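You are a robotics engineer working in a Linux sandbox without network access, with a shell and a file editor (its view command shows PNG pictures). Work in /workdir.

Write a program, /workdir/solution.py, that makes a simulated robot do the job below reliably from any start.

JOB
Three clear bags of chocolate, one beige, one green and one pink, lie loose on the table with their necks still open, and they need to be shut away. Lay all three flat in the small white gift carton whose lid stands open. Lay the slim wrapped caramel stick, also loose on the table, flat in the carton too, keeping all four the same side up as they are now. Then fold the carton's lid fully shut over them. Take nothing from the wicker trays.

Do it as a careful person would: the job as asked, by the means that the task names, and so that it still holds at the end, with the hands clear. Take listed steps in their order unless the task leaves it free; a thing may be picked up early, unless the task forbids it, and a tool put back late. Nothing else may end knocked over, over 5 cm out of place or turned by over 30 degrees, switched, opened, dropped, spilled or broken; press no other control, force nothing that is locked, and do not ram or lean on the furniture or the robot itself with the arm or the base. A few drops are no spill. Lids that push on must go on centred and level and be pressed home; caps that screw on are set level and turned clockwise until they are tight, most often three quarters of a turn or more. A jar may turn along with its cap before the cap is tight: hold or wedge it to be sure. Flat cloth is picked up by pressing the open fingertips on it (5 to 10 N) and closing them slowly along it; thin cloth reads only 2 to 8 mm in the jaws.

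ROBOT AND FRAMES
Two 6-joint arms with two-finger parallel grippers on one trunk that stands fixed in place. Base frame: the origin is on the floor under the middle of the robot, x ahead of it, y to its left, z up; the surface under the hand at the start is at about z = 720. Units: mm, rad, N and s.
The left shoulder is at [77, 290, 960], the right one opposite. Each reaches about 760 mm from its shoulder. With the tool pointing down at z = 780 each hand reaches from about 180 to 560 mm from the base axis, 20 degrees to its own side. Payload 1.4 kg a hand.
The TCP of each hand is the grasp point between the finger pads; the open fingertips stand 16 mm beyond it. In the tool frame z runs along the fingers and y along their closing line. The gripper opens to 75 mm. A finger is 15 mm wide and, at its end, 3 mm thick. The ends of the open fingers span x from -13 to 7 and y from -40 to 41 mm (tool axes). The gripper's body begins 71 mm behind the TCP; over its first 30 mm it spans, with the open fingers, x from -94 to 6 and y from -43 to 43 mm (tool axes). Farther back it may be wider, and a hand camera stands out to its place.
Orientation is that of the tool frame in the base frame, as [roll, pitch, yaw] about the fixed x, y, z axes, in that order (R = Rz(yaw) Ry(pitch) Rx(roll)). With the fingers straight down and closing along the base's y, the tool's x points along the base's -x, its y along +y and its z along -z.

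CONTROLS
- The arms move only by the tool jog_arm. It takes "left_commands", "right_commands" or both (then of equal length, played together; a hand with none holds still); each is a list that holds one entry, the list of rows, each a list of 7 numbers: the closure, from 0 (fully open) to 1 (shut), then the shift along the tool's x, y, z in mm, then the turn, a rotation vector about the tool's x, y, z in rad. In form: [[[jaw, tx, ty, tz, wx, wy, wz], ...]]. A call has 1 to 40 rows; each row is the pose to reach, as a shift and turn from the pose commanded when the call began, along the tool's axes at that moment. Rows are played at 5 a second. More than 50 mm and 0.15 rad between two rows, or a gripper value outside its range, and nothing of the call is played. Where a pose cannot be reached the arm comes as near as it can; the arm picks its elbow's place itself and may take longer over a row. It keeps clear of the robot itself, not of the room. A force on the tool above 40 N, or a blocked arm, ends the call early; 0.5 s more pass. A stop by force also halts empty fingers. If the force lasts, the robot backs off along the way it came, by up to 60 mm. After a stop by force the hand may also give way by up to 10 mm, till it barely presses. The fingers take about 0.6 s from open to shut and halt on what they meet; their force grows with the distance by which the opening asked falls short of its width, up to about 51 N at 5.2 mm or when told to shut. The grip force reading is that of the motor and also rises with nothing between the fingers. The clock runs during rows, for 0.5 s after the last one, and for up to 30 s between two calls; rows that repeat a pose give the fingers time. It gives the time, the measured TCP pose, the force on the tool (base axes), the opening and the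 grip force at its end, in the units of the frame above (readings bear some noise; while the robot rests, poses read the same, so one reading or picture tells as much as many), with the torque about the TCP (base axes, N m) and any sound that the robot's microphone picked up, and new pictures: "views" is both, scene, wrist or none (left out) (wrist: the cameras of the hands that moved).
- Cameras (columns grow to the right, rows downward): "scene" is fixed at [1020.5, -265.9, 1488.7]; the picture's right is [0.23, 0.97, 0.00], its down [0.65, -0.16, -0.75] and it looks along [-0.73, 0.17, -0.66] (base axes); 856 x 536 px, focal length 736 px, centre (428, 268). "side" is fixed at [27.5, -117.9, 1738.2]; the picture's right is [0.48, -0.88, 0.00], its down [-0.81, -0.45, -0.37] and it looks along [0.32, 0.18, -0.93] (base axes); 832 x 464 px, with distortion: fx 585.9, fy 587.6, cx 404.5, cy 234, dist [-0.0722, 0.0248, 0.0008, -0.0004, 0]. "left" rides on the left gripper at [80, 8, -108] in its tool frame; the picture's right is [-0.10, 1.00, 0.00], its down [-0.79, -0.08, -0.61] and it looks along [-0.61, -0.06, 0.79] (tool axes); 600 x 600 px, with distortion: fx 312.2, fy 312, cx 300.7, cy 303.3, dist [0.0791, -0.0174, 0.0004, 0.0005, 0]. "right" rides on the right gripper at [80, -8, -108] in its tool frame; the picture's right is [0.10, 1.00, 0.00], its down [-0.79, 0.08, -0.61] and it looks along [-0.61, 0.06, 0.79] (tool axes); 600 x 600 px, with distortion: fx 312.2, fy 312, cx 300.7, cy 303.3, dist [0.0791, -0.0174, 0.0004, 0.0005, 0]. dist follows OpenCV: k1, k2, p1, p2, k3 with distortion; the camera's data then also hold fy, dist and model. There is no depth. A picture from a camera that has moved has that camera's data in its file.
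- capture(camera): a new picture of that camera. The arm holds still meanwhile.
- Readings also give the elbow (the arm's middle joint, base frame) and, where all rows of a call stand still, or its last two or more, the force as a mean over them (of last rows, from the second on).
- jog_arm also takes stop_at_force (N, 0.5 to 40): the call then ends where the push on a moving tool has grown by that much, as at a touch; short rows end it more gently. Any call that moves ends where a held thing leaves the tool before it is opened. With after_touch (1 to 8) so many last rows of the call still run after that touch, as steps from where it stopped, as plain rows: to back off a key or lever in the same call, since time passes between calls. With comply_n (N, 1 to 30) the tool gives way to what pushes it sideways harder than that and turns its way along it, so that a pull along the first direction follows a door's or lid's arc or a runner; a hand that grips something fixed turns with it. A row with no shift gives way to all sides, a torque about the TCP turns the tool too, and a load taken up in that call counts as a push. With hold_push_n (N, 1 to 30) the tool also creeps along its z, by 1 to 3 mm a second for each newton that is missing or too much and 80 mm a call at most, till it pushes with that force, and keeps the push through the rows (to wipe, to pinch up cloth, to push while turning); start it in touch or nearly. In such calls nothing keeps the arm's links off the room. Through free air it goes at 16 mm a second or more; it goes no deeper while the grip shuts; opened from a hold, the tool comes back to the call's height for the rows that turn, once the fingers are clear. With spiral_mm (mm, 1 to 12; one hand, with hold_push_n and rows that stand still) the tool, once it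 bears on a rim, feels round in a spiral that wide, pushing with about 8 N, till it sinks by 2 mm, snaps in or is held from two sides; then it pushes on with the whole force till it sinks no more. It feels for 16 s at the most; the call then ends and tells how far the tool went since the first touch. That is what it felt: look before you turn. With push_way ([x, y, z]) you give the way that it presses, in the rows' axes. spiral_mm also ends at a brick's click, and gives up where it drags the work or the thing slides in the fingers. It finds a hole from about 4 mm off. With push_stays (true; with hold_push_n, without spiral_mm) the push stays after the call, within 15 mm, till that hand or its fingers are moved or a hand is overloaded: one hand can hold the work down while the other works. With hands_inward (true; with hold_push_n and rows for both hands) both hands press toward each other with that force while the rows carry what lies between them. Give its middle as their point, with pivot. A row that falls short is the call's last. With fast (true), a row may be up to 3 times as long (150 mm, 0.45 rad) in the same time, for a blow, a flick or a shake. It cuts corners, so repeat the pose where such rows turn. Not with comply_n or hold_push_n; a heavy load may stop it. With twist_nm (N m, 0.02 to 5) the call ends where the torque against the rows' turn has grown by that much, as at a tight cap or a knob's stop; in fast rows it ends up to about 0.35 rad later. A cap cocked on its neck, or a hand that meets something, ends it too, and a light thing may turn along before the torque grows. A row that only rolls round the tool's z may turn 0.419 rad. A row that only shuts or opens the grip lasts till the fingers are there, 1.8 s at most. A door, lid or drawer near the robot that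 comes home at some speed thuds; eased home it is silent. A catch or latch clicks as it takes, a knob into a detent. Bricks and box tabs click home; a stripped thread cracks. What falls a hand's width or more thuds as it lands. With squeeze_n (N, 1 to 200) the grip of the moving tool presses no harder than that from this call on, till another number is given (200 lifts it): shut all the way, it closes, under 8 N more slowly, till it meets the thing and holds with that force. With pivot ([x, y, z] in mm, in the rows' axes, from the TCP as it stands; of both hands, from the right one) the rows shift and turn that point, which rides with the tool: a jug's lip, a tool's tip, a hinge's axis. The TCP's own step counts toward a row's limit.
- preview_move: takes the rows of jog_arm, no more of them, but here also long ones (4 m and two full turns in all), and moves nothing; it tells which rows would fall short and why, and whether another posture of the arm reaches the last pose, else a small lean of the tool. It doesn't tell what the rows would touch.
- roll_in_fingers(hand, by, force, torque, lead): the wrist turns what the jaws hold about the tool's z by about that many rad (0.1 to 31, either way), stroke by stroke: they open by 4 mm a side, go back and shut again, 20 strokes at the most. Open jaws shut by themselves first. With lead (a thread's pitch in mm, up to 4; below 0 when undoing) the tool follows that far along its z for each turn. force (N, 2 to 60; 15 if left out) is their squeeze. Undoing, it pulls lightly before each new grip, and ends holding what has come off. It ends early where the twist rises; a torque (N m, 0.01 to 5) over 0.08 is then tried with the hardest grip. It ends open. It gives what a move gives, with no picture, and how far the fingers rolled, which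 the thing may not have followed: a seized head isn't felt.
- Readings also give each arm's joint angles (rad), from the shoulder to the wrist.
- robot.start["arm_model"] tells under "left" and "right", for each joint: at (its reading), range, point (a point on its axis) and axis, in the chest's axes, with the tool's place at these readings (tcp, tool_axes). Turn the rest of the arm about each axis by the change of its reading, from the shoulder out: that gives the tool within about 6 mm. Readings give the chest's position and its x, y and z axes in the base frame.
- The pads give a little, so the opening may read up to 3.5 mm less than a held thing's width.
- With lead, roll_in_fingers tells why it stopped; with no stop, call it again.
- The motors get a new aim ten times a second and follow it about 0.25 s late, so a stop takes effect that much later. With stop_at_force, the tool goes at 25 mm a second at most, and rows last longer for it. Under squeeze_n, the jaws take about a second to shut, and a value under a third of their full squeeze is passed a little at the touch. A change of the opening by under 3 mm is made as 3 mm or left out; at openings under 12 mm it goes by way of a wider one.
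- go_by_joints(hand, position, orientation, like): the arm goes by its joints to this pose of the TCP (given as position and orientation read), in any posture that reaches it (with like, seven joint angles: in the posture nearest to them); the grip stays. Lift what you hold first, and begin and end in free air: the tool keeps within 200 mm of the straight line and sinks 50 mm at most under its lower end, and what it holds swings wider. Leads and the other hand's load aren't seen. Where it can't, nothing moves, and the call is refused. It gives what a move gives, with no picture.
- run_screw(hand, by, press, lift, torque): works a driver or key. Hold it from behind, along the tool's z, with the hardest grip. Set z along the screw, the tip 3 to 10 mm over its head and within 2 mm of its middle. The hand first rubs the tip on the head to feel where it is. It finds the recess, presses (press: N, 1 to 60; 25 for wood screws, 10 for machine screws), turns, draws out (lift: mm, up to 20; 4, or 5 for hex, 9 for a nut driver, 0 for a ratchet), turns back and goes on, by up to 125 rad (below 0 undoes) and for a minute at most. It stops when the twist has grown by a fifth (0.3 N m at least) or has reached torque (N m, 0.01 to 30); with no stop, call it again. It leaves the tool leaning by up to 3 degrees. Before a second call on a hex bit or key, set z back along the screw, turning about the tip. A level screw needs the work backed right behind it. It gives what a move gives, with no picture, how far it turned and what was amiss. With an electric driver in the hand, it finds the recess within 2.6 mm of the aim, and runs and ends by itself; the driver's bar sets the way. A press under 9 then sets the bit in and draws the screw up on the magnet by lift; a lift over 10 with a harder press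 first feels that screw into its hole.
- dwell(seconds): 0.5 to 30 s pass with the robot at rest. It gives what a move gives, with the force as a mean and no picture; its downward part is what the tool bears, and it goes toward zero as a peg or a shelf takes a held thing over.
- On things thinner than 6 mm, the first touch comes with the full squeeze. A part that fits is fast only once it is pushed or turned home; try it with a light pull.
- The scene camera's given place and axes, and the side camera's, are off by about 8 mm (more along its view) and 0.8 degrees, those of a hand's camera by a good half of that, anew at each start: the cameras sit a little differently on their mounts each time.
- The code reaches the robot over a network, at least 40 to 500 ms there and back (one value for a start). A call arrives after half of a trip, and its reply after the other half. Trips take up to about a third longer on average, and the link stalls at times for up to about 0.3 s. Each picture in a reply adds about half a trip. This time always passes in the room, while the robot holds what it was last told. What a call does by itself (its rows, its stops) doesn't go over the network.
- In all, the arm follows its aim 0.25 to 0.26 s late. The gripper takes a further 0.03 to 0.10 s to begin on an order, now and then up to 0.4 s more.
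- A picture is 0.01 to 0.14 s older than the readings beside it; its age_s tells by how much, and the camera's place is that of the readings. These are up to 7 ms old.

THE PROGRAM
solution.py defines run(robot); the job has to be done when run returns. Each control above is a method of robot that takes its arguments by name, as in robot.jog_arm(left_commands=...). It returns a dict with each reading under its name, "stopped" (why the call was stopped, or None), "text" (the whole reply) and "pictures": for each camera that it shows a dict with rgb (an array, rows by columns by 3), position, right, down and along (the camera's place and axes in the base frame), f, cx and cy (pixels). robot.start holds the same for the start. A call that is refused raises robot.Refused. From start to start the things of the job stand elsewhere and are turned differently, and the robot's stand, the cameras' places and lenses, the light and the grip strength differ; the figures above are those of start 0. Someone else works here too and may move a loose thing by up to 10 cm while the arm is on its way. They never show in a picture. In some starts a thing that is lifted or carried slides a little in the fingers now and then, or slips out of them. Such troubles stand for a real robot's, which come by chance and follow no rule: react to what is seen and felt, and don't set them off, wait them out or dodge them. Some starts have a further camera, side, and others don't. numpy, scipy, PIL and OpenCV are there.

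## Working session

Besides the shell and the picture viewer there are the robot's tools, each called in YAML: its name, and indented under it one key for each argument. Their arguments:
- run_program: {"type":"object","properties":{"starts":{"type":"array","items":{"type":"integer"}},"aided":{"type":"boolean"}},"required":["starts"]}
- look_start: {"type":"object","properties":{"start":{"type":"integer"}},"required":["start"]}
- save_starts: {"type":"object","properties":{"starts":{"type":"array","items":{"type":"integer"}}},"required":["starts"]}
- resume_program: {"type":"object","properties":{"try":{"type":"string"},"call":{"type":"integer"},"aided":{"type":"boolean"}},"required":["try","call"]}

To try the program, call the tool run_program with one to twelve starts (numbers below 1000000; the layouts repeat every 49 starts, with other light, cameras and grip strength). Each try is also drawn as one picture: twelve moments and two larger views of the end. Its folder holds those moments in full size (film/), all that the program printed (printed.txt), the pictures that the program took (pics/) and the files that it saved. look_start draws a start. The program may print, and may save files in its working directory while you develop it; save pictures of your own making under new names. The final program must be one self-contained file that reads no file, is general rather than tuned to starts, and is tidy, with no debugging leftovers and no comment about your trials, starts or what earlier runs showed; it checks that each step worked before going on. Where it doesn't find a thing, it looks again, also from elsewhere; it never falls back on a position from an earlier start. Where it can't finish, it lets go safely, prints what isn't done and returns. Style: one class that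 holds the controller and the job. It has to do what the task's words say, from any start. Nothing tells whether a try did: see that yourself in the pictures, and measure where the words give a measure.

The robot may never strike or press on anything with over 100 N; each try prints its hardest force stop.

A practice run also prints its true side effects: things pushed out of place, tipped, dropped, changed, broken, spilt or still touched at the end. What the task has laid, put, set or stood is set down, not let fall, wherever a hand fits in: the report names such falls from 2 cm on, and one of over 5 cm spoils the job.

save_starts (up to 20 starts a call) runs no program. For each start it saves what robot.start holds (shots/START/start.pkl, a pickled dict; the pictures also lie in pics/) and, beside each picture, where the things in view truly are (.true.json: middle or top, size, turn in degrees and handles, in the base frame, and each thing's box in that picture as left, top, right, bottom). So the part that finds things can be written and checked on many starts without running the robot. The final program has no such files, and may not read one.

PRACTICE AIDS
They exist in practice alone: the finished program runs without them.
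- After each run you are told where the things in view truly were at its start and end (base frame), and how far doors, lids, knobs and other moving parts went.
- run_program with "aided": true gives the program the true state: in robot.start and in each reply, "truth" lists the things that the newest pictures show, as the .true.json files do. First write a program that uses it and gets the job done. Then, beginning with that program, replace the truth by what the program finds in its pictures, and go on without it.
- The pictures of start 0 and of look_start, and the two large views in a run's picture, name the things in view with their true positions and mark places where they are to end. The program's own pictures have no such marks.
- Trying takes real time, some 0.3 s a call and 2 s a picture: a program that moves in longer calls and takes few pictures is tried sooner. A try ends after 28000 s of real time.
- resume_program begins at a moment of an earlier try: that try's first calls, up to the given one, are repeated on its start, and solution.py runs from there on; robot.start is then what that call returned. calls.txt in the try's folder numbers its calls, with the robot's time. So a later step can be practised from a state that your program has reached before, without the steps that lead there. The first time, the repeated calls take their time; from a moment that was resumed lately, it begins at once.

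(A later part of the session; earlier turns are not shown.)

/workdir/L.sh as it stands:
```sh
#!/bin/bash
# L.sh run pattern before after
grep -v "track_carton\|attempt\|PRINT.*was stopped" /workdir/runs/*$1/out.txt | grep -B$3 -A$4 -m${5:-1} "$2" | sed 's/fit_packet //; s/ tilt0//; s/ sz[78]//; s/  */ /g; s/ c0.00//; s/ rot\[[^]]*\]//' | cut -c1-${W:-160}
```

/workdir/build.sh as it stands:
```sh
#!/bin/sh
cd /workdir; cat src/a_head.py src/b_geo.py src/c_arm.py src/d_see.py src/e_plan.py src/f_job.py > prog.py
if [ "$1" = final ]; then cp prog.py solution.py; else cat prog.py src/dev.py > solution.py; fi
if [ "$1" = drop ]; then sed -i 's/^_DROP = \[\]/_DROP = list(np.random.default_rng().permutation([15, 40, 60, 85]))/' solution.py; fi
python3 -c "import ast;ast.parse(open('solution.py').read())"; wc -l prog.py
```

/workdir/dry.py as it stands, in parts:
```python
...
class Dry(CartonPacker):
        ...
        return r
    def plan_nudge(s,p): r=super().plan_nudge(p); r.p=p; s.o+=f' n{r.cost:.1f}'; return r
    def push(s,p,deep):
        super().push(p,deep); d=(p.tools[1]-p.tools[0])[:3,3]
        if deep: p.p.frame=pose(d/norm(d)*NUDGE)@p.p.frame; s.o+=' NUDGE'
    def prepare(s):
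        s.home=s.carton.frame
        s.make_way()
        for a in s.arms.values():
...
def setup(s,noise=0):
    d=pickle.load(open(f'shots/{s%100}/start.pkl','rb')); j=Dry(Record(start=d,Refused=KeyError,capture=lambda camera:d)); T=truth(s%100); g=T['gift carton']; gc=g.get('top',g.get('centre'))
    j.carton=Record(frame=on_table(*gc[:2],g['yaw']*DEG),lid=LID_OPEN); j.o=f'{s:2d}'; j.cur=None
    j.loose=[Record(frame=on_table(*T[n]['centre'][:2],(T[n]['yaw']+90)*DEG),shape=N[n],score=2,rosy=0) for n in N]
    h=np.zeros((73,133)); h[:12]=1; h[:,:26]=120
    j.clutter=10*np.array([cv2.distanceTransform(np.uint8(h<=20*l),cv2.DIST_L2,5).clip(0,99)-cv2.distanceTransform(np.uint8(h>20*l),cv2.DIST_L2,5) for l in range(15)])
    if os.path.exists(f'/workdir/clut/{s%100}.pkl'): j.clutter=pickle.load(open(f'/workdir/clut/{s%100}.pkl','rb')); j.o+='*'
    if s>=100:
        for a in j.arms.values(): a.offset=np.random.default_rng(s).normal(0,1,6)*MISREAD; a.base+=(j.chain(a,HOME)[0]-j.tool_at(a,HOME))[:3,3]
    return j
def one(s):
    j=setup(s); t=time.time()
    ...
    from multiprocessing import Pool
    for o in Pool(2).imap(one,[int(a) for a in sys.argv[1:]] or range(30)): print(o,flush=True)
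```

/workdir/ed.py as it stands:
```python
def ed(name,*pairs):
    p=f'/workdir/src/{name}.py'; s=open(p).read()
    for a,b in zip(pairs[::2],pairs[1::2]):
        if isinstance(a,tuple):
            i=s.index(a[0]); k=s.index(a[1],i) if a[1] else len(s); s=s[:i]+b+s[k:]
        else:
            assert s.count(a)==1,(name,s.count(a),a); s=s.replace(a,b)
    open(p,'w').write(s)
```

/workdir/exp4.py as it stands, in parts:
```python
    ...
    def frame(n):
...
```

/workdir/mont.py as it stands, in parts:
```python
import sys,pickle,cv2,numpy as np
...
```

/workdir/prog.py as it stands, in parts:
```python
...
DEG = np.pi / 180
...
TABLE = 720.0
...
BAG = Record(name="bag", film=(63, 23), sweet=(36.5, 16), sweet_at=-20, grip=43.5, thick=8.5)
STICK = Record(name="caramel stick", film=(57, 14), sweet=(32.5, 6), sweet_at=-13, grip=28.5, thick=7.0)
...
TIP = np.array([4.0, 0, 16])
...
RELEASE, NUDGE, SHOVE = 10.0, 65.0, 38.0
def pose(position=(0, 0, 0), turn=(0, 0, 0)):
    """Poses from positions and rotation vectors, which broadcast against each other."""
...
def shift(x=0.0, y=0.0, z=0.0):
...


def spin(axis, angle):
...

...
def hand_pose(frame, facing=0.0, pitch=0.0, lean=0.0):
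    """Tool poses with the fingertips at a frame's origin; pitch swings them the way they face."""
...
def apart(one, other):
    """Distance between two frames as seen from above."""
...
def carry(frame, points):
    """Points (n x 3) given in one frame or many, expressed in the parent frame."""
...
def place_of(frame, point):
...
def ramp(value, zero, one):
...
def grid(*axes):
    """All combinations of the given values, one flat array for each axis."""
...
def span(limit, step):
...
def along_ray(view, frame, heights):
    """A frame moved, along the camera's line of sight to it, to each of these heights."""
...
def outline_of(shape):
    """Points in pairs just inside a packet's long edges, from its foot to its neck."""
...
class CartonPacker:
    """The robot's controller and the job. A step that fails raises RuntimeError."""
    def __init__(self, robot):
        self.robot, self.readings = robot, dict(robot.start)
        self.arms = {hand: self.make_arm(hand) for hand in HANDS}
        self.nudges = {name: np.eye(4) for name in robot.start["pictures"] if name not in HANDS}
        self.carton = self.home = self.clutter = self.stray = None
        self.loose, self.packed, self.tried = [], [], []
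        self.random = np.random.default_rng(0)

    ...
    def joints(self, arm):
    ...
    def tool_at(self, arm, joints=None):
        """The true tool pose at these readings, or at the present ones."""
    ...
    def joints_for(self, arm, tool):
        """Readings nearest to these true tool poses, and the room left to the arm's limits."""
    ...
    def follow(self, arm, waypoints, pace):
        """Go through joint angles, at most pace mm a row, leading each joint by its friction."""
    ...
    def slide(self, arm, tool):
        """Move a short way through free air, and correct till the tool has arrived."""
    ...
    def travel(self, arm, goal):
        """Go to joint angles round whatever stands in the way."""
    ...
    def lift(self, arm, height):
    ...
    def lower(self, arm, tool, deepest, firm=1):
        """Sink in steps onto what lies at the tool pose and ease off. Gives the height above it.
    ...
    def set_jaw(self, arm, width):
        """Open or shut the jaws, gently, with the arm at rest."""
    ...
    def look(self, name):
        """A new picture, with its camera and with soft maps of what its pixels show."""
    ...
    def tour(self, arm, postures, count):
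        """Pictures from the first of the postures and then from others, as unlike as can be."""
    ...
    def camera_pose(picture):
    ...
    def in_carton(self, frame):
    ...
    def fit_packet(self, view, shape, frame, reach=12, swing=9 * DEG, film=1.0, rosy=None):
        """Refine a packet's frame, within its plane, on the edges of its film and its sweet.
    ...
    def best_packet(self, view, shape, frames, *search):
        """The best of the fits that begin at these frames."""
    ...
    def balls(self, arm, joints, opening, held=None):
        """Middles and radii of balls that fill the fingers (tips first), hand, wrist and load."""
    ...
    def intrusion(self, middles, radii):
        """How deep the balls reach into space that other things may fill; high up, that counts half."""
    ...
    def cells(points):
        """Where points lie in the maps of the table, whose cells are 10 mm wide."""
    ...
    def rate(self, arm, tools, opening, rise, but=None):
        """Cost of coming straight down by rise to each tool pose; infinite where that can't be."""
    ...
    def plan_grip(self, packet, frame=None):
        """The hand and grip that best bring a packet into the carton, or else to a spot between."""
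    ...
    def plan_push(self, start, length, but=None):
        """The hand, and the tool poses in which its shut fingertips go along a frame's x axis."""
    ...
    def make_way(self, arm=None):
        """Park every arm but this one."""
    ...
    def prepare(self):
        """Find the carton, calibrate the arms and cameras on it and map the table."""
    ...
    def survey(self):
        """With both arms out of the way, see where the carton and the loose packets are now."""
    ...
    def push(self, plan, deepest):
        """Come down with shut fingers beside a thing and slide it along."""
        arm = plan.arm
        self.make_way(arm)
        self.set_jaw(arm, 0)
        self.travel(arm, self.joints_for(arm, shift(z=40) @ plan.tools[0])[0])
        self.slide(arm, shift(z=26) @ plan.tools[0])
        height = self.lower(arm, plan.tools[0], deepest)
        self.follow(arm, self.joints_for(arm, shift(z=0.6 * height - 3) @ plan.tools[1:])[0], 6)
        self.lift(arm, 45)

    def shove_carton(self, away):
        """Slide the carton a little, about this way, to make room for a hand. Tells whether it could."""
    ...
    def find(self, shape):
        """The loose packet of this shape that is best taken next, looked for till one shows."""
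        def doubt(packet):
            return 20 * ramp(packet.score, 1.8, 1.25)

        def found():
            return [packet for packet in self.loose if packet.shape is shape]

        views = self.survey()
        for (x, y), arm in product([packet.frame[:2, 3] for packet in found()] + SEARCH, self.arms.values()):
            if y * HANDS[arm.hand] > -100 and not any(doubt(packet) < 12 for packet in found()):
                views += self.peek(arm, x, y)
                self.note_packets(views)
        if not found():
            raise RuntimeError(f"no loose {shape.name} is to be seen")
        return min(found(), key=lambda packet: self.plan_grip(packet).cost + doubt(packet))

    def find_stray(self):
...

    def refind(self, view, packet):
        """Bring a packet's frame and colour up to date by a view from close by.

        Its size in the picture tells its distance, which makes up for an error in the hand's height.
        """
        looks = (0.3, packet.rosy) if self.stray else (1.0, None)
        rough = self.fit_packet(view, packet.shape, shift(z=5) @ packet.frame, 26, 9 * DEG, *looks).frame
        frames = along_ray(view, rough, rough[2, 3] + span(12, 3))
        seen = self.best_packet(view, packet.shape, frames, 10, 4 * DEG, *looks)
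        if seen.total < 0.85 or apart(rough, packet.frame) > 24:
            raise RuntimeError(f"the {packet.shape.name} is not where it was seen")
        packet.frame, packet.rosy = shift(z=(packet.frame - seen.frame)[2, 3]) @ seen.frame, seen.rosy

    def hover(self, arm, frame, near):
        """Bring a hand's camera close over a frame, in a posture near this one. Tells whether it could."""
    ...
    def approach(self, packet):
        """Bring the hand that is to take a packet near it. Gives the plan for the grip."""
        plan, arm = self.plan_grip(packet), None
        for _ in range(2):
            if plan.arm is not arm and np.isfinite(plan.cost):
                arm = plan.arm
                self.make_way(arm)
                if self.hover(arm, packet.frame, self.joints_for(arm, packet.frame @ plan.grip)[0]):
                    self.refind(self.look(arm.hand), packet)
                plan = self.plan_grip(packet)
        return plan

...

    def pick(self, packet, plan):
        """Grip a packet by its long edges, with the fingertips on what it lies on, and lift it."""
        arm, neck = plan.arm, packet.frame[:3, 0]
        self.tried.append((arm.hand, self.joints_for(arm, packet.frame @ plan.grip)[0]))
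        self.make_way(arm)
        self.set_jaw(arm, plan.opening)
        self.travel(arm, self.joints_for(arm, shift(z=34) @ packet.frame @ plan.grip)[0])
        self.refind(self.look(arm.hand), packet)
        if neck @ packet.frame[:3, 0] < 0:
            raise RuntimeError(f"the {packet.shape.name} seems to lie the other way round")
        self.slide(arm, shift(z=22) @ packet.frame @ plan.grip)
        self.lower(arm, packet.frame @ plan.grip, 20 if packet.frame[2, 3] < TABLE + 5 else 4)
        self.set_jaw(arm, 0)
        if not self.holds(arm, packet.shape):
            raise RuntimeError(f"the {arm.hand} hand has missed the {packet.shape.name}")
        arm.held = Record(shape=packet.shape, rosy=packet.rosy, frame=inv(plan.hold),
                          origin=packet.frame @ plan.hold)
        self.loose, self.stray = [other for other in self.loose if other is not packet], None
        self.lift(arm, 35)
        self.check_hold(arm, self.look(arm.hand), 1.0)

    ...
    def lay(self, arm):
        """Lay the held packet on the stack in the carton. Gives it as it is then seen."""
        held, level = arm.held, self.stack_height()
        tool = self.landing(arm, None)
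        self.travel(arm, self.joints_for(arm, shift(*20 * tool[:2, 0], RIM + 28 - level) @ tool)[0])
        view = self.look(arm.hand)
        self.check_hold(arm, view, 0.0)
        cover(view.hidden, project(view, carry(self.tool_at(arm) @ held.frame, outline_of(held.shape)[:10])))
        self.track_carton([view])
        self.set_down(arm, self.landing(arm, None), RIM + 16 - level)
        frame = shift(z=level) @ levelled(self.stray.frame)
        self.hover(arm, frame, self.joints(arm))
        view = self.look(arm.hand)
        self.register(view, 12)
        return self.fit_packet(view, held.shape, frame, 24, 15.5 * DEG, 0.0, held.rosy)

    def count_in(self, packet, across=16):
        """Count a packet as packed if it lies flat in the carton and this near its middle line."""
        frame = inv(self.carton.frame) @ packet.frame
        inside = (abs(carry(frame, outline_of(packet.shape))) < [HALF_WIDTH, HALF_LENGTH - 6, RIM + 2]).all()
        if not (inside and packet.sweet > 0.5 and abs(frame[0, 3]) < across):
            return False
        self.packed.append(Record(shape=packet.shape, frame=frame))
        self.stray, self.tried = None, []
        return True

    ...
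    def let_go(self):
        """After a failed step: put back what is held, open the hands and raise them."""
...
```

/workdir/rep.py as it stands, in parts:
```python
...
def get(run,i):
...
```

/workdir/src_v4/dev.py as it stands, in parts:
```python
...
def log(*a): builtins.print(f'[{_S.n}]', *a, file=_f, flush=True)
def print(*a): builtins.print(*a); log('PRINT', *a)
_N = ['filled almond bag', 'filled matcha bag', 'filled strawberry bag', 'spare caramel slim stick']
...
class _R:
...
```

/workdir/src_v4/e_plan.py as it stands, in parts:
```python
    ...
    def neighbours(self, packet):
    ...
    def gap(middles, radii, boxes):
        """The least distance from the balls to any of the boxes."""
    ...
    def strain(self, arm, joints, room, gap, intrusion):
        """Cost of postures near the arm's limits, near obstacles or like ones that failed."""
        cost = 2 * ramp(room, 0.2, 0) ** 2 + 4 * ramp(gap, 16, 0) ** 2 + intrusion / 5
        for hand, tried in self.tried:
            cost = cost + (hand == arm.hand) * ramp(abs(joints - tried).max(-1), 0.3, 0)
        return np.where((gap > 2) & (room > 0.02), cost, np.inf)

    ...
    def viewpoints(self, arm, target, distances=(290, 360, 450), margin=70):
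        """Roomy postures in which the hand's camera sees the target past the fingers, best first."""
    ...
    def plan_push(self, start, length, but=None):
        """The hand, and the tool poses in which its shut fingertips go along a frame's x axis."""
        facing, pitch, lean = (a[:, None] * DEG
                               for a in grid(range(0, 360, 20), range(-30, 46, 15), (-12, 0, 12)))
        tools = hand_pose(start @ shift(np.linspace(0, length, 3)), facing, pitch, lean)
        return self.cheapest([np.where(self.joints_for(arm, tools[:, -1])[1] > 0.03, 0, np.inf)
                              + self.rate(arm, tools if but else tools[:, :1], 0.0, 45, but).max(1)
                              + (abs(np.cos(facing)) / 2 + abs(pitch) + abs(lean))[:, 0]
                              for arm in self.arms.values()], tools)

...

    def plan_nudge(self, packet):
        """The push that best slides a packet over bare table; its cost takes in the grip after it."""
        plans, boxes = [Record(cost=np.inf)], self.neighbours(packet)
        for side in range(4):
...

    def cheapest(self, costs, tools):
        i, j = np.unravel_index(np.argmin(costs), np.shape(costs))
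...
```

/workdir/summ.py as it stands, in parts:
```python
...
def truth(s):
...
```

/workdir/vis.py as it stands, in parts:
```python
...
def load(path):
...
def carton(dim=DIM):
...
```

View /workdir/v/a.png

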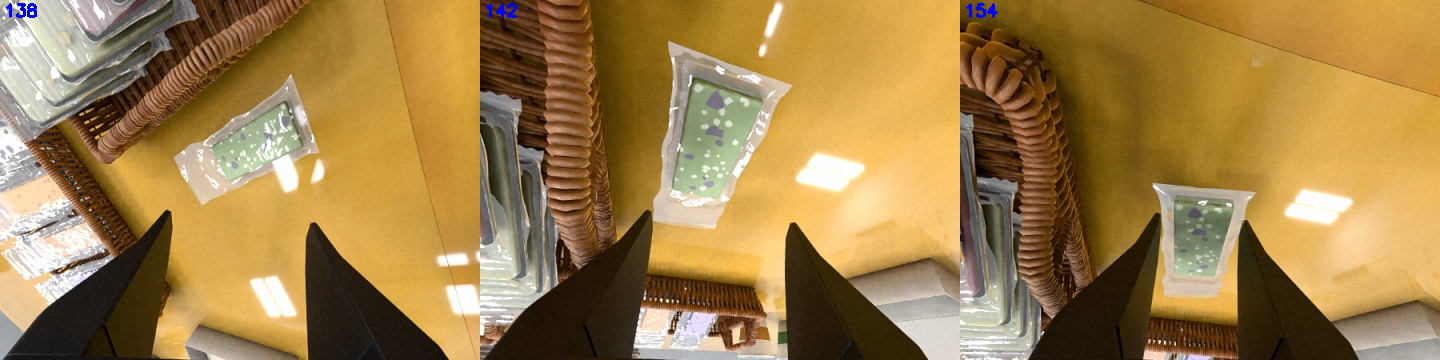

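```bash
cd /workdir && cat > t45.py <<'E'
from rep import *
from summ import truth
import json
T=truth(48)
for n in T:
    if 'tray' in n or 'basket' in n: print(n,T[n])
j,v,e=get('027_start48',54)
xs=np.arange(260,520,20); ys=np.arange(-380,-240,10)
for lv in (1,2,3,4):
    print('level',lv)
    for y in ys[::2]: print(y,' '.join(f'{j.clutter[lv][j.cells(np.array([x,y,0.]))]:4.0f}' for x in xs))
d=json.load(open('runs/026_start48/pics/142_right.json'))
a=j.arms['right']; tool=j.camera_pose(d)@inv(a.given_mount); print(tool)
E
OMP_NUM_THREADS=1 python3 t45.py
```

```text
level 1
-380   10  -20  -40  -60  -70  -72  -76  -80  -80  -60  -40  -20   10
-360  -10  -28  -42  -50  -50  -52  -58  -60  -60  -60  -44  -28  -10
-340  -10  -20  -22  -30  -30  -32  -40  -40  -40  -40  -36  -20   10
-320   10   10  -10  -10  -10  -14  -20  -20  -20  -20  -28  -10   14
-300   30   28   20   20   20   10   10   10   10   10  -10   10   22
-280   50   44   40   40   36   30   30   30   30   22   20   22   36
-260   70   64   60   60   54   50   50   50   50   42   40   42   50
level 2
-380   10  -20  -40  -60  -70  -72  -76  -80  -80  -60  -40  -20   10
-360  -10  -28  -42  -50  -50  -52  -58  -60  -60  -60  -44  -28  -10
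-340  -10  -20  -22  -30  -30  -32  -40  -40  -40  -40  -36  -20   10
-320   10   10  -10  -10  -10  -14  -20  -20  -20  -20  -28  -10   14
-300   30   28   20   20   20   10   10   10   10   10  -10   10   22
-280   50   44   40   40   36   30   30   30   30   22   20   22   36
-260   70   64   60   60   54   50   50   50   50   42   40   42   50
level 3
-380   10  -20  -40  -60  -70  -72  -76  -80  -80  -60  -40  -20   10
-360  -10  -28  -42  -50  -50  -52  -58  -60  -60  -60  -44  -28  -10
-340  -10  -20  -22  -30  -30  -32  -40  -40  -40  -40  -36  -20   10
-320   10   10  -10  -10  -10  -14  -20  -20  -20  -20  -28  -10   14
-300   30   28   20   20   20   10   10   10   10   10  -10   10   22
-280   50   44   40   40   36   30   30   30   30   22   20   22   36
-260   70   64   60   60   54   50   50   50   50   42   40   42   50
level 4
-380   10  -20  -40  -60  -70  -72  -76  -80  -80  -60  -40  -20   10
-360  -10  -28  -42  -50  -50  -52  -58  -60  -60  -60  -44  -28  -10
-340  -10  -20  -22  -30  -30  -32  -40  -40  -40  -40  -36  -20   10
-320   10   10  -10  -10  -10  -14  -20  -20  -20  -20  -28  -10   14
-300   30   28   20   20   20   10   10   10   10   10  -10   10   22
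-280   50   44   40   40   36   30   30   30   30   22   20   22   36
-260   70   64   60   60   54   50   50   50   50   42   40   42   50
[[  -0.89   -0.29    0.37  361.38]
 [  -0.23    0.95    0.19 -248.71]
 [  -0.4     0.08   -0.91  775.63]
 [   0.      0.      0.      1.  ]]
```

```bash
cd /workdir && cat > t46.py <<'E'
from dry import *
j=setup(45); j.home=j.carton.frame; j.make_way()
p=j.loose[2]; print(p.frame[:3,3],j.plan_grip(p).cost)
def pp(start,length,but,pitches=range(-30,46,15),leans=(-12,0,12)):
    self=j
    facing, pitch, lean = (a[:, None] * DEG for a in grid(range(0, 360, 20), pitches, leans))
    tools = hand_pose(start @ shift(np.linspace(0, length, 3)), facing, pitch, lean)
    c=np.array([np.where(self.joints_for(arm, tools[:, -1])[1] > 0.03, 0, np.inf)+ self.rate(arm, tools, 0.0, 45, but).max(1)+ (abs(np.cos(facing)) / 2 + abs(pitch) + abs(lean))[:, 0] for arm in self.arms.values()])
    return [(round(x.min(),1),np.isfinite(x).sum(),[int(a[x.argmin(),0]/DEG) for a in (facing,pitch,lean)]) for x in c]
for side in range(4):
    start=(p.frame @ shift(side % 2 * p.shape.sweet_at) @ spin("z", side * np.pi / 2) @ shift(-p.shape.film[side % 2] - 16))
    print('push',start[:2,3],start[:2,0],pp(start,75,p),pp(start,75,p,range(-60,61,15),range(-60,61,15)))
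for way in range(0,360,45):
    for at in (-20,40):
        start=pose(place_of(p.frame,[at,0,8]))@spin('z',way*DEG)
        if np.cos(way*DEG)>-.1: print('drag',way,at,pp(start,50,p))
E
OMP_NUM_THREADS=1 OPENBLAS_NUM_THREADS=1 python3 t46.py
```

```text
[195. 166. 720.] inf
push [195.  87.] [0. 1.] [(np.float64(inf), np.int64(0), [0, -29, -12]), (np.float64(inf), np.int64(0), [0, -29, -12])] [(np.float64(1.2), np.int64(4), [180, 0, -29]), (np.float64(inf), np.int64(0), [0, -59, -59])]
push [234. 146.] [-1.  0.] [(np.float64(inf), np.int64(0), [0, -29, -12]), (np.float64(inf), np.int64(0), [0, -29, -12])] [(np.float64(inf), np.int64(0), [0, -59, -59]), (np.float64(inf), np.int64(0), [0, -59, -59])]
push [195. 245.] [-0. -1.] [(np.float64(1.3), np.int64(2), [140, -29, 12]), (np.float64(inf), np.int64(0), [0, -29, -12])] [(np.float64(1.8), np.int64(7), [140, -29, 14]), (np.float64(inf), np.int64(0), [0, -59, -59])]
push [156. 146.] [ 1. -0.] [(np.float64(inf), np.int64(0), [0, -29, -12]), (np.float64(inf), np.int64(0), [0, -29, -12])] [(np.float64(inf), np.int64(0), [0, -59, -59]), (np.float64(inf), np.int64(0), [0, -59, -59])]
drag 0 -20 [(np.float64(inf), np.int64(0), [0, -29, -12]), (np.float64(inf), np.int64(0), [0, -29, -12])]
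drag 0 40 [(np.float64(1.0), np.int64(2), [59, -29, 12]), (np.float64(inf), np.int64(0), [0, -29, -12])]
drag 45 -20 [(np.float64(1.6), np.int64(1), [20, -29, 12]), (np.float64(inf), np.int64(0), [0, -29, -12])]
drag 45 40 [(np.float64(1.3), np.int64(3), [0, -29, 12]), (np.float64(inf), np.int64(0), [0, -29, -12])]
drag 90 -20 [(np.float64(2.9), np.int64(1), [340, -29, 12]), (np.float64(inf), np.int64(0), [0, -29, -12])]
drag 90 40 [(np.float64(1.1), np.int64(3), [320, -29, 12]), (np.float64(inf), np.int64(0), [0, -29, -12])]
drag 270 -20 [(np.float64(inf), np.int64(0), [0, -29, -12]), (np.float64(inf), np.int64(0), [0, -29, -12])]
drag 270 40 [(np.float64(2.9), np.int64(1), [160, -29, 12]), (np.float64(inf), np.int64(0), [0, -29, -12])]
drag 315 -20 [(np.float64(inf), np.int64(0), [0, -29, -12]), (np.float64(inf), np.int64(0), [0, -29, -12])]
drag 315 40 [(np.float64(2.2), np.int64(1), [100, -29, 12]), (np.float64(inf), np.int64(0), [0, -29, -12])]
```

```bash
cd /workdir && tail -2 runs/025_start45/calls.txt && cat > exp5.py <<'E'

def run(robot):
    j = _S.job = CartonPacker(_R(robot))
    j.prepare()
    def tr(n):
        t = _S.truth[n]; return f"{t['centre']} {t['yaw']}"
    for shape, n, at, way, press in [(BAG, _N[2], 40, 25, 6), (BAG, _N[2], -20, 50, 6), (BAG, _N[2], 40, 0, 3), (BAG, _N[2], -45, 0, 9), (STICK, _N[3], -13, 180, 6), (STICK, _N[3], 35, 120, 6)]:
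        try:
            p = j.find(shape); arm = j.arms['left']
            j.hover(arm, p.frame, j.joints(arm)); j.refind(j.look('left'), p)
            start = pose(place_of(p.frame, [at, 0, shape.thick])) @ spin('z', way * DEG)
            plan = j.plan_push(start, 60, p); before = tr(n)
            if not np.isfinite(plan.cost): print('inf', at, way); continue
            arm = plan.arm; j.make_way(arm); j.set_jaw(arm, 0)
            j.travel(arm, j.joints_for(arm, shift(z=40) @ plan.tools[0])[0])
            j.slide(arm, shift(z=20) @ plan.tools[0])
            h = j.lower(arm, plan.tools[0], 20)
            j.follow(arm, j.joints_for(arm, shift(z=h - press) @ plan.tools)[0], 6)
            F = j.readings[arm.hand + '_force']; miss = (j.tool_at(arm) - plan.tools[-1])[:3, 3]
            j.look(arm.hand); j.lift(arm, 45); j.survey()
            print(at, way, press, f'h{h:.1f}', F, miss, before, '->', tr(n))
        except RuntimeError as e: print(e); j.let_go()
E
cat prog.py src/dev.py exp5.py > solution.py
```

```text
152 392.4 s capture
153 392.8 s capture
```

resume_program:
  try: "025_start45"
  call: 153
  aided: true

```text
start 45: the program crashed; ended at 393 s after 0 calls; force stops 0; side effects: none; picture: runs/029_start45/film.png
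truly, at the start (base frame, mm): filled almond bag middle [430.0, -119.0, 724.0], turned 20.0 degrees; gift carton top [350.0, 51.0, 722.0], turned 65.0 degrees; filled matcha bag middle [292.0, -238.0, 724.0], turned -129.0 degrees; filled strawberry bag middle [195.0, 166.0, 724.0], turned 0.0 degrees; spare caramel slim stick middle [664.0, 162.0, 723.0], turned 45.0 degrees; gift carton lid middle [386.0, 127.0, 810.0], turned to 120.1 degrees (shut 0.0, open 150.0); gift carton middle [350.0, 51.0, 739.0], turned 65.0 degrees; berry cake middle [350.0, -412.0, 760.0], turned -85.0 degrees; berry cake middle [379.0, -409.0, 759.0], turned -85.0 degrees; lemon cake middle [415.0, -402.0, 762.0], turned -85.0 degrees; lemon cake middle [444.0, -398.0, 762.0], turned -85.0 degrees; lemon cake middle [474.0, -395.0, 764.0], turned -85.0 degrees; cake menu card middle [320.0, -459.0, 757.0], turned -85.0 degrees; sponge middle [530.0, 483.0, 736.0]; blueberry name card middle [600.0, -201.0, 734.0], turned -87.0 degrees; pistachio cake middle [362.0, -467.0, 761.0], turned -85.0 degrees
truly, at the end (base frame, mm): filled almond bag middle [383.0, 33.0, 728.0], turned 65.0 degrees; gift carton top [384.0, 35.0, 722.0], turned 65.0 degrees; filled matcha bag middle [381.0, 34.0, 737.0], turned -115.0 degrees; filled strawberry bag middle [195.0, 166.0, 724.0], turned 0.0 degrees; spare caramel slim stick middle [664.0, 162.0, 723.0], turned 45.0 degrees; gift carton lid middle [420.0, 111.0, 809.0], turned to 120.6 degrees (shut 0.0, open 150.0); berry cake middle [350.0, -412.0, 760.0], turned -85.0 degrees; berry cake middle [379.0, -409.0, 759.0], turned -85.0 degrees; lemon cake middle [415.0, -402.0, 762.0], turned -85.0 degrees; lemon cake middle [444.0,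 -398.0, 762.0], turned -85.0 degrees; cake menu card middle [320.0, -459.0, 757.0], turned -85.0 degrees; lemon cake middle [474.0, -395.0, 764.0], turned -85.0 degrees; pistachio cake middle [362.0, -467.0, 761.0], turned -85.0 degrees; pistachio cake middle [391.0, -464.0, 761.0], turned -85.0 degrees; white cake middle [422.0, -456.0, 762.0], turned -85.0 degrees; white cake middle [454.0, -451.0, 764.0], turned -85.0 degrees
truly, parts that move: gift carton lid turns from 0 (shut) to 150 (open) degrees: 120.1 at the start, 120.1 to 120.6 on the way, 120.6 at the end; spray bottle trigger turns from 0 (shut) to 20 (open) degrees: -0 at the start, -0 to -0 on the way, -0 at the end
Traceback (most recent call last):
  File "solution.py", line 1562, in run
    j = _S.job = CartonPacker(_R(robot))
                 ~~~~~~~~~~~~^^^^^^^^^^^
  File "solution.py", line 247, in __init__
    self.arms = {hand: self.make_arm(hand) for hand in HANDS}
                       ~~~~~~~~~~~~~^^^^^^
  File "solution.py", line 265, in make_arm
    mount = inv(tool) @ self.camera_pose(start["pictures"][hand])
                                         ~~~~~~~~~~~~~~~~~^^^^^^
KeyError: 'left'
```

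```bash
cd /workdir && python3 - <<'E'
s=open('exp5.py').read()
s=s.replace("    j = _S.job = CartonPacker(_R(robot))","    robot.start['pictures'] = {n: robot.capture(camera=n)['pictures'][n] for n in ('scene', 'left', 'right')}\n    j = _S.job = CartonPacker(_R(robot))")
open('exp5.py','w').write(s)
E
cat prog.py src/dev.py exp5.py > solution.py
```

```text
(no output)
```

resume_program:
  try: "025_start45"
  call: 153
  aided: true

```text
start 45: the program ran to its end; ended at 902 s after 188 calls; force stops 0; side effects: none; picture: runs/030_start45/film.png
truly, at the start (base frame, mm): filled almond bag middle [430.0, -119.0, 724.0], turned 20.0 degrees; gift carton top [350.0, 51.0, 722.0], turned 65.0 degrees; filled matcha bag middle [292.0, -238.0, 724.0], turned -129.0 degrees; filled strawberry bag middle [195.0, 166.0, 724.0], turned 0.0 degrees; spare caramel slim stick middle [664.0, 162.0, 723.0], turned 45.0 degrees; gift carton lid middle [386.0, 127.0, 810.0], turned to 120.1 degrees (shut 0.0, open 150.0); gift carton middle [350.0, 51.0, 739.0], turned 65.0 degrees; berry cake middle [350.0, -412.0, 760.0], turned -85.0 degrees; berry cake middle [379.0, -409.0, 759.0], turned -85.0 degrees; lemon cake middle [415.0, -402.0, 762.0], turned -85.0 degrees; lemon cake middle [444.0, -398.0, 762.0], turned -85.0 degrees; lemon cake middle [474.0, -395.0, 764.0], turned -85.0 degrees; cake menu card middle [320.0, -459.0, 757.0], turned -85.0 degrees; sponge middle [530.0, 483.0, 736.0]; blueberry name card middle [600.0, -201.0, 734.0], turned -87.0 degrees; pistachio cake middle [362.0, -467.0, 761.0], turned -85.0 degrees
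truly, at the end (base frame, mm): filled almond bag middle [383.0, 33.0, 728.0], turned 65.0 degrees; gift carton top [384.0, 35.0, 722.0], turned 65.0 degrees; filled matcha bag middle [381.0, 34.0, 737.0], turned -115.0 degrees; filled strawberry bag middle [275.0, 210.0, 724.0], turned -14.0 degrees; spare caramel slim stick middle [665.0, 165.0, 723.0], turned 42.0 degrees; gift carton lid middle [420.0, 111.0, 809.0], turned to 120.6 degrees (shut 0.0, open 150.0); berry cake middle [350.0, -412.0, 760.0], turned -85.0 degrees; berry cake middle [379.0, -409.0, 759.0], turned -85.0 degrees; lemon cake middle [415.0, -402.0, 762.0], turned -85.0 degrees; lemon cake middle [444.0, -398.0, 762.0], turned -85.0 degrees; cake menu card middle [320.0, -459.0, 757.0], turned -85.0 degrees; lemon cake middle [474.0, -395.0, 764.0], turned -85.0 degrees; pistachio cake middle [362.0, -467.0, 761.0], turned -85.0 degrees; pistachio cake middle [391.0, -464.0, 761.0], turned -85.0 degrees; white cake middle [422.0, -456.0, 762.0], turned -85.0 degrees; white cake middle [454.0, -451.0, 764.0], turned -85.0 degrees
truly, parts that move: gift carton lid turns from 0 (shut) to 150 (open) degrees: 120.1 at the start, 120.1 to 120.6 on the way, 120.6 at the end; spray bottle trigger turns from 0 (shut) to 20 (open) degrees: -0 at the start, -0 to -0 on the way, -0 at the end
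40 25 6 h3.0 [-3.0, -1.2, 3.3] [-6.6 -3.5  1.1] [195.0, 166.0, 724.0] 0.0 -> [197.0, 169.0, 724.0] -3.0
-20 50 6 h8.6 [-2.4, -2.4, 3.7] [-3.5 -5.4  9.1] [197.0, 169.0, 724.0] -3.0 -> [228.0, 208.0, 724.0] -2.0
40 0 3 h-2.1 [-2.7, -0.2, 2.0] [-4.2 -0.6 -4.4] [228.0, 208.0, 724.0] -2.0 -> [230.0, 213.0, 724.0] -15.0
-45 0 9 h8.1 [-2.9, -0.8, 4.3] [-9.6 -2.9  7.6] [230.0, 213.0, 724.0] -15.0 -> [275.0, 210.0, 724.0] -14.0
-13 180 6 h-0.6 [5.3, 0.2, -1.0] [ 7.4  0.  -4.8] [664.0, 162.0, 723.0] 45.0 -> [665.0, 164.0, 723.0] 43.0
35 120 6 h-4.4 [5.9, -2.0, -0.5] [  7.8 -13.8  -6.2] [665.0, 164.0, 723.0] 43.0 -> [665.0, 165.0, 723.0] 42.0
```

```bash
cd /workdir && W=170 ./L.sh 027_start43 plan_fold 4 24; python3 t30.py 027
```

```text
[172] lower h-0.8 d[-0.3 -0. ] F[3.8, -5.7, -0.1]
[177] p49 lay o0.00 s0.85 r0.08 c0.97 t1.34 moved[-1. -1. 0.]/-1.5 ERR strawberry [ 1.1 1.3 25.5]/177.0
[177] count_in True [ 0.3 -0.9 29.5]/88.4 carton ERR [ 1.7 -2.4 0. ]/-1.4
[182] note_packets p53 
[182] plan_fold 0.0 right x[-0. -1. -0.1] z[ 0. 0.1 -1. ]
[183] set_jaw w0.0
[188] TEXT None ['heard: thud']
[192] lower h2.1 d[-0.3 1.6] F[-1.2, -1.7, -0.1]
[195] fit_carton p54 right met84 share0.84 lid0.0 ERR [ 1.5 -2.1 2. ]/-0.7
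[195] fit_carton p54 right met65 share0.87 lid21.9 ERR [ 2.3 7. -0.4]/-0.7
[195] fit_carton p54 right met66 share0.61 lid87.7 ERR [ 1.5 -2.1 2.1]/-0.7
[195] PRINT Setback: the lid stands 22 degrees open.
[201] fit_carton p58 scene met94 share0.72 lid21.9 ERR [ 0.8 -0.1 0.1]/-0.8
[201] fit_carton p58 side met111 share0.68 lid21.9 ERR [ 3. 0.1 -0.9]/-0.7
[201] fit_carton p58 left met73 share0.66 lid21.9 ERR [-4.8 -7.2 -0. ]/-0.1
[201] fit_carton p58 right met86 share0.75 lid21.9 ERR [-0.4 1.4 -0.5]/-1.0
[201] note_packets p58 bag 1.32 [ 507. -100.]
[201] plan_fold 0.0 left x[-0. -1. -0.1] z[ 0. 0.1 -1. ]
[202] set_jaw w0.0
[210] lower h0.5 d[ 1.7 -0.1] F[2.4, -3.4, -0.5]
[213] fit_carton p59 left met127 share1.00 lid0.0 ERR [ 1.3 -1.5 1.6]/-0.9
[213] fit_carton p59 left met90 share1.00 lid0.8 ERR [ 1.4 -1.6 1.1]/-0.9
[213] fit_carton p59 left met100 share0.80 lid67.5 ERR [ 1.3 -1.6 1.7]/-1.0
[215] PRINT The job is done.
[215] {'jog_arm': 551.8, 'capture': 75.6} 60
27_43  x  1 y -2 z 8 sw 18- t0 | x -1 y -5 z17 sw 15- t0 | x -2 y -3 z25 sw 17- t0 | x -1 y  1 z33 sw-12+ t0
27_44  x-58 y-289 z 3 sw-291+ t0 | x 92 y-186 z 4 sw-205+ t0 | x-273 y250 z 4 sw241+ t0 | x  1 y -1 z 8 sw-21+ t0
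27_48  x -5 y -1 z 8 sw-21+ t0 | x -1 y -5 z17 sw 15- t0 | x -1 y -1 z25 sw 19- t0 | x -0 y -7 z33 sw  6- t0
```

```bash
cd /workdir && rm -rf runs/*/pics && python3 - <<'E'
from ed import ed
ed('f_job',
'''        return min(found(), key=lambda packet: self.plan_grip(packet).cost + doubt(packet))
''','''        return min(found(), key=lambda packet: 10 * np.tanh(self.plan_grip(packet).cost / 10) + doubt(packet))
''',
('    def refind(self','    def pick(self'),
'''    def refind(self, views, packet, reaches):
        """Bring a packet's frame and colour up to date by the first close view that shows it in reach.

        Its size in the picture tells its distance, which makes up for an error in the hand's height.
        """
        shape, frame, looks = packet.shape, packet.frame, (0.3, packet.rosy) if self.stray else (1.0, None)
        for view in views:
            for reach in reaches:
                rough = self.fit_packet(view, shape, shift(z=5) @ frame, reach, 9 * DEG, *looks).frame
                frames = along_ray(view, rough, rough[2, 3] + span(12, 3))
                seen = self.best_packet(view, shape, frames, 10, 4 * DEG, *looks)
                if seen.total > 0.72 + reach / 200 and apart(rough, frame) < reach - 2:
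                    packet.frame, packet.rosy = shift(z=(frame - seen.frame)[2, 3]) @ seen.frame, seen.rosy
                    return
        raise RuntimeError(f"the {shape.name} is not where it was seen")

    def close_up(self, arm, frame, near):
        """Postures that bring a hand's camera close over a frame, those near this one first."""
        choices = self.viewpoints(arm, place_of(frame, [0, 0, 5]), (230, 280, 340), 30)[:25]
        return choices[np.argsort(norm(choices - near, axis=1))]

    def approach(self, packet):
        """Bring the hand that is to take a packet near it. Gives the plan for the grip."""
        plan, arm = self.plan_grip(packet), None
        for _ in range(2):
            if plan.arm is not arm:
                arm = plan.arm
                self.make_way(arm)
                postures = self.close_up(arm, packet.frame, self.joints_for(arm, packet.frame @ plan.grip)[0])
                if len(postures):
                    self.refind(self.tour(arm, postures, 2), packet, (26, 60))
                plan = self.plan_grip(packet)
        return plan

    def make_room(self, packet, cost):
        """Where a grip is awkward, slide the packet or else the carton. Tells whether it did."""
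        if cost > 3 and packet.frame[2, 3] < TABLE + 1 and not self.in_carton(packet.frame):
            plan = self.plan_nudge(packet, cost - 2 * self.pushes)
            if plan:
                self.push(plan, 20)
                self.stray = None
                return True
        if np.isfinite(cost):
            return False
        away = (self.carton.frame - packet.frame)[:2, 3]
        if norm(away) > 200 or not self.shove_carton(away):
            raise RuntimeError(f"no grip brings the {packet.shape.name} to the carton")
        return True

''',
"        self.refind(self.look(arm.hand), packet)\n        if neck","        self.refind([self.look(arm.hand)], packet, (26,))\n        if neck",
'''        self.hover(arm, frame, self.joints(arm))
        view = self.look(arm.hand)
''','''        for posture in self.close_up(arm, frame, self.joints(arm))[:1]:
            self.travel(arm, posture)
        view = self.look(arm.hand)
''',
"        self.stray, self.tried = None, []\n","        self.stray, self.tried, self.pushes = None, [], 0\n",
'''        """Come down with shut fingers beside a thing and slide it along."""
        arm = plan.arm
''','''        """Come down with shut fingers beside or on a thing and slide it along."""
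        arm = plan.arm
        self.tried.append((arm.hand, self.joints_for(arm, plan.tools[0])[0]))
        self.pushes += 1
''')
ed('c_arm',"        self.loose, self.packed, self.tried = [], [], []\n","        self.loose, self.packed, self.tried, self.pushes = [], [], [], 0\n")
ed('e_plan',
"4 * ramp(gap, 16, 0) ** 2 + intrusion / 5\n","4 * ramp(gap, 16, 0) ** 2 + intrusion / 5 + (intrusion / 9) ** 2\n",
"range(-30, 46, 15), (-12, 0, 12)))","range(-30, 46, 15), span(24, 12)))",
('    def plan_nudge(','    def cheapest('),
'''    def plan_nudge(self, packet, limit):
        """The push on a packet's edge, or drag on its top, that best slides it over bare table.

        None if no such move, with the grip after it, costs less than the limit.
        """
        shape, boxes, best = packet.shape, self.neighbours(packet), None
        moves = [(shift(side % 2 * shape.sweet_at) @ spin("z", side * np.pi / 2)
                  @ shift(-shape.film[side % 2] - 16), NUDGE, 0) for side in range(4)]
        moves += [(shift(shape.sweet_at) @ spin("z", way * np.pi / 4), far * NUDGE, far + 8 / shape.sweet[1])
                  for far, way in product((1, 2), range(8))]
        for start, length, price in moves:
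            start = packet.frame @ start
            passed = pose(np.outer((0.5, 1), length * start[:3, 0])) @ packet.frame
            outline = np.vstack(carry(passed, outline_of(shape)))
            track = place_of(start @ shift(np.arange(0, 20, 4)), np.zeros(3))
            if min(self.clutter[0][self.cells(outline)].min(),
                   self.gap(outline, 15, boxes), self.gap(track, 4, boxes)) > 0:
                plan = self.plan_push(start, length + 10, packet)
                cost = price + plan.cost
                if cost < limit:
                    cost += self.plan_grip(packet, passed[-1]).cost
                if cost < limit:
                    best, limit = plan, cost
        return best

''')
E
grep -n "arms = " src/e_plan.py
```

```text
179:        shape, arms = packet.shape, list(self.arms.values())
```

```bash
cd /workdir && python3 - <<'E'
from ed import ed
ed('e_plan',
'''        shape, arms = packet.shape, list(self.arms.values())
        frame = packet.frame if frame is None else frame
''','''        shape, frame = packet.shape, packet.frame if frame is None else frame
        arms = sorted(self.arms.values(), key=lambda arm: apart(frame, pose(arm.points[0])))
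''',
"far + 8 / shape.sweet[1])","far + 0.5)",
('            passed = pose(','                plan = self.plan_push(start, length + 10'),
'''            passed = pose(np.outer((0.5, 1), length * start[:3, 0])) @ packet.frame
            halfway, outline = carry(passed, outline_of(shape))
            track = np.vstack([halfway, place_of(start @ shift(np.arange(0, 20, 4)), np.zeros(3))])
            if min(self.clutter[0][self.cells(outline)].min(), self.clutter[1][self.cells(halfway)].min(),
                   self.gap(outline, 15, boxes), self.gap(track, 4, boxes)) > 0:
''')
s=open('dry.py').read()
s=s.replace("""    def plan_nudge(s,p): r=super().plan_nudge(p); r.p=p; s.o+=f' n{r.cost:.1f}'; return r
""","""    def plan_nudge(s,p,l):
        r=super().plan_nudge(p,l); s.o+=f' n({l:.1f})'
        if r: r.p=p
        return r
""").replace("""        if deep: p.p.frame=pose(d/norm(d)*NUDGE)@p.p.frame; s.o+=' NUDGE'
""","""        if deep:
            drag=norm(place_of(p.tools[0],TIP)-place_of(p.p.frame,[p.p.shape.sweet_at,0,0]))<3
            p.p.frame=pose(d/norm(d)*(2*norm(d)-10))@p.p.frame; s.o+=(' DRAG' if drag else ' NUDGE')+f'{2*norm(d):.0f}/{p.cost:.1f}'
""").replace("""    return j
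def one""","""    if s>=200:
        r=np.random.default_rng(s)
        for p in j.loose:
            for _ in range(30):
                w=r.uniform(0,7); f=shift(*r.uniform(50,100)*np.array([np.cos(w),np.sin(w)]))@p.frame@spin('z',r.normal(0,.3)); o=carry(f,outline_of(p.shape))
                if j.gap(o,14,j.neighbours(p))>0 and j.clutter[1][j.cells(o)].min()>10 and o[:,0].min()>165 and f[0,3]>190 and not j.in_carton(f) and min(apart(f,pose(a.points[0])) for a in j.arms.values())<630: p.frame=f; break
    return j
def one""").replace("range(30)): print","range(49)): print")
open('dry.py','w').write(s)
E
./build.sh; ls clut | tr '\n' ' '; nproc; python3 - <<'E'
import glob,pickle,os,sys
sys.path.insert(0,'/workdir')
for f in sorted(glob.glob('/workdir/runs/0[12]*/log.pkl')):
    s=int(f.split('start')[1].split('/')[0])%49
    if not os.path.exists(f'/workdir/clut/{s}.pkl'):
        c=pickle.load(open(f,'rb'))['clutter']
        if c is not None and c.shape==(15,73,133): pickle.dump(c,open(f'/workdir/clut/{s}.pkl','wb')); print(s,end=' ')
c=pickle.load(open('/workdir/runs/030_start45/log.pkl','rb'))['clutter']; pickle.dump(c,open('/workdir/clut/45.pkl','wb'))
E
OMP_NUM_THREADS=1 OPENBLAS_NUM_THREADS=1 timeout 560 python3 dry.py $(seq 30 48) 145 148
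```

```text
1483 prog.py
1.pkl 16.pkl 18.pkl 20.pkl 25.pkl 28.pkl 29.pkl 4.pkl 7.pkl 2
3 6 10 2 22 9 13 14 23 26 5 11 12 15 17 19 21 24 27 8 43 44 48 30 |0.0l |0.2l |0.3r |0.0l Finf SHOVE0.6 F0.8 ok 23s
31 |0.0r |0.0l |1.0r |0.8l F0.0 ok 26s
32 |0.0r |1.2l ^102 |2.4l p-15 s0 ^118 |0.0l F0.0 ok 29s
33 |0.0r ^116 |0.0l |0.5r ^121 |0.0l F0.0 ok 15s
34 |0.0r |0.4r |0.8l |0.4l F0.0 ok 23s
35 |0.0l |0.6r ^102 n(inf) DRAG140/1.0 |0.0r |0.1l F0.0 ok 34s
36 |0.0l |0.0l |0.2l |0.2l F0.0 ok 26s
37 |0.0r |0.0r |0.4l |0.8l F0.0 ok 29s
38 |0.2l |0.2r ^102 |2.3r p30 s-30 ^102 |0.2l F0.0 ok 24s
39 |0.2r |0.2l ^115 |0.6l |0.5l ^180 F0.0 ok 23s
40 |0.0r ^197 |0.0l |0.2r ^185 |0.2l F0.0 ok 20s
41 |0.0r |0.0r |0.1l n(3.7) NUDGE75/0.6 |1.1l F0.0 ok 47s
42 |0.0l ^102 |0.2r |0.8l |0.0l F0.8 ok 22s
43* |0.0l |0.0r ^185 |0.8r ^192 |0.0l F0.0 ok 24s
44* |0.0r |0.1l |0.2r |0.1l F0.0 ok 29s
45 |0.0r |0.1r n(inf) DRAG140/1.6 |0.0l ^187 |2.6l p38 s10 F0.0 ok 35s
46 |0.0l |0.0r |0.7r |0.9l F0.0 ok 26s
47 |0.0l |0.2r |1.5l ^102 |2.4l p-15 s-30 F0.0 ok 25s
48* |0.0l |1.3l ^102 |2.7r p-15 s20 |0.0l F0.1 ok 13s
145 |0.0r |0.1r n(inf) DRAG140/1.3 |0.0l ^117 n(3.0) NUDGE75/1.1 |1.2l ^115 F0.0 ok 48s
148* |0.0l ^102 |1.3l ^101 |2.3r p-15 s20 |0.0l F0.0 ok 14sTraceback (most recent call last):
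  File "<stdin>", line 8, in <module>
FileNotFoundError: [Errno 2] No such file or directory: '/workdir/runs/030_start45/log.pkl'
```

```bash
cd /workdir && cat > t45.py <<'E'
from rep import *
j,v,e=get('027_start48',54)
a=j.arms['right']
import copy
b=copy.deepcopy(a); b.offset=b.offset*0; b.sag=b.sag*0; b.base=b.base*0
print(a.offset/DEG)
for d in [{'position': [253.2, -294.7, 841.2], 'right': [-0.373, 0.9269, 0.0398], 'down': [0.4507, 0.1434, 0.881], 'along': [0.811, 0.3467, -0.4713]},
{'position': [227.2, -307.1, 845.5], 'right': [-0.3255, 0.9449, 0.0344], 'down': [0.5604, 0.1635, 0.812], 'along': [0.7615, 0.2835, -0.5828]}]:
    q=j.joints_for(b,j.camera_pose(d)@inv(a.given_mount))[0]; tool=j.tool_at(a,q); print(place_of(tool,TIP),tool[:3,:3].T.ravel())
    cam=tool@a.mount
    for px in ([(100,125),(115,300)] if d['position'][0]>240 else [(94,250),(37,75)]):
        r=cam[:3,:3]@np.r_[(np.array(px)-301)/325,1]; print('rim',[cam[:3,3]+r*(z-cam[2,3])/r[2] for z in (775,790)])
tool=shift(z=720-place_of(tool,TIP)[2])@tool
m,r=j.balls(a,j.joints_for(a,tool)[0],np.array(74.))
level=np.clip((m[:,2]-r-TABLE)//20,1,14).astype(int); dist=j.clutter[(level,*j.cells(m))]
for i in np.argsort(dist-r)[:8]: print(i,m[i],r[i],level[i],dist[i]-r[i])
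print(j.intrusion(m,r))
E
OMP_NUM_THREADS=1 python3 t45.py; ls runs/026_start48/film; python3 -c "
import json
d=json.load(open('/workdir/shots/48/pics/000_scene.true.json'))
t=d['things'] if isinstance(d,dict) else d
print(set(a['name'] for a in t))"
```

```text
[-0.17 -0.3  -0.   -0.47  2.04 -3.09]
[ 365.3  -248.9   761.25] [-0.87 -0.28 -0.41 -0.32  0.95  0.02  0.38  0.15 -0.91]
rim [array([ 313.63, -318.64,  775.  ]), array([ 300.35, -313.27,  790.  ])]
rim [array([ 400.16, -320.82,  775.  ]), array([ 366.46, -314.93,  790.  ])]
[ 330.14 -270.74  750.6 ] [-0.92 -0.26 -0.28 -0.27  0.96  0.01  0.27  0.09 -0.96]
rim [array([ 318.56, -342.56,  775.  ]), array([ 299.02, -335.04,  790.  ])]
rim [array([ 271.23, -346.68,  775.  ]), array([ 262.18, -338.24,  790.  ])]
19 [ 363.56 -306.02  805.43] 15 3 -25.0
11 [ 358.93 -305.73  760.35] 8 1 -18.0
36 [ 363.13 -271.97  919.33] 48 7 -8.0
35 [ 304.94 -275.9   979.55] 46 10 -6.0
17 [ 332.16 -314.79  795.78] 15 3 -5.0
21 [ 388.33 -299.14  817.21] 14 4 -4.0
15 [ 369.5  -304.07  784.34] 11 2 -1.0
13 [ 334.4  -313.88  773.55] 11 2 -1.0
40.0
00_0s.png
01_16s.png
02_41s.png
03_82s.png
04_110s.png
05_149s.png
06_179s.png
07_236s.png
08_276s.png
09_331s.png
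10_388s.png
11_453s.png
{'pistachio cake', 'lemon cake', 'filled strawberry bag', 'spare caramel slim stick', 'cake menu card', 'blueberry name card', 'gift carton lid', 'filled almond bag', 'gift carton', 'berry cake', 'sponge', 'filled matcha bag'}
```

```bash
cd /workdir && python3 - <<'E'
import glob,re,numpy as np
R=[]
for f in sorted(glob.glob('runs/0[12]*/out.txt')):
    if int(f[5:8])<17: continue
    for l in open(f):
        m=re.search(r'lower h(\S+) d\[([^\]]*)\] rot\[([^\]]*)\]',l)
        if m: R.append((np.hypot(*map(float,m[2].split())),np.linalg.norm(list(map(float,m[3].split()))),f[5:-8],l.strip()[:70]))
R.sort(reverse=True); print(len(R),np.percentile([r[0] for r in R],[50,90,99]))
for r in R[:12]: print(f'{r[0]:.1f} {r[1]:.1f}',*r[2:])
E
```

```text
417 [1.65529454 4.35450942 7.92671932]
9.4 2.2 027_start48 [73] lower h6.2 d[ 8.3 -4.4] rot[ 0.7 -2.  -0.5] F[-3.6, 1.0, -0.4]
8.6 2.2 018_start8 [234] lower h4.9 d[8.4 1.9] rot[-0.9 -1.6  1.2] F[-4.2, -1.6, 4.2]
8.4 2.2 019_start26 [174] lower h2.3 d[ 7.2 -4.3] rot[ 0.4 -2.2 -0.1] F[3.5, -2.6, 0.1]
8.0 1.9 021_start72 [194] lower h0.1 d[ 7.4 -3.1] rot[ 0.6 -1.8 -0.4] F[-3.7, 0.1, 1.7]
8.0 1.9 022_start121 [217] lower h0.6 d[ 6.1 -5.1] rot[ 0.6 -1.8 -0.2] F[3.0, -2.1, 0.3]
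7.8 2.3 017_start15 [285] lower h4.7 d[5.1 5.9] rot[-0.6 -2.1 -0.8] F[-0.5, -0.2, 1.8]
7.5 1.8 021_start72 [232] lower h1.3 d[ 5.8 -4.8] rot[ 0.7 -1.6 -0.4] F[-2.5, 1.7, 1.3]
7.5 1.7 021_start67 [156] lower h8.3 d[6.3 4.1] rot[-0.5  1.4 -0.8] F[-6.4, -2.2, 1.6]
7.4 1.6 018_start8 [270] lower h9.2 d[5.3 5.2] rot[-0.8 -1.1  0.9] F[3.3, 4.4, -0.8]
7.2 1.4 019_start26 [100] lower h4.2 d[ 6.4 -3.4] rot[ 0.1 -1.4 -0. ] F[-6.7, 3.6, 2.5]
7.2 1.3 019_start8 [193] lower h-0.5 d[ 6.5 -3.2] rot[ 0.5 -1.1 -0.4] F[6.6, -1.4, -1.1]
7.1 1.8 020_start56 [273] lower h1.1 d[6.8 2.2] rot[1.6 0.9 0.1] F[4.4, 3.2, 0.5]
```

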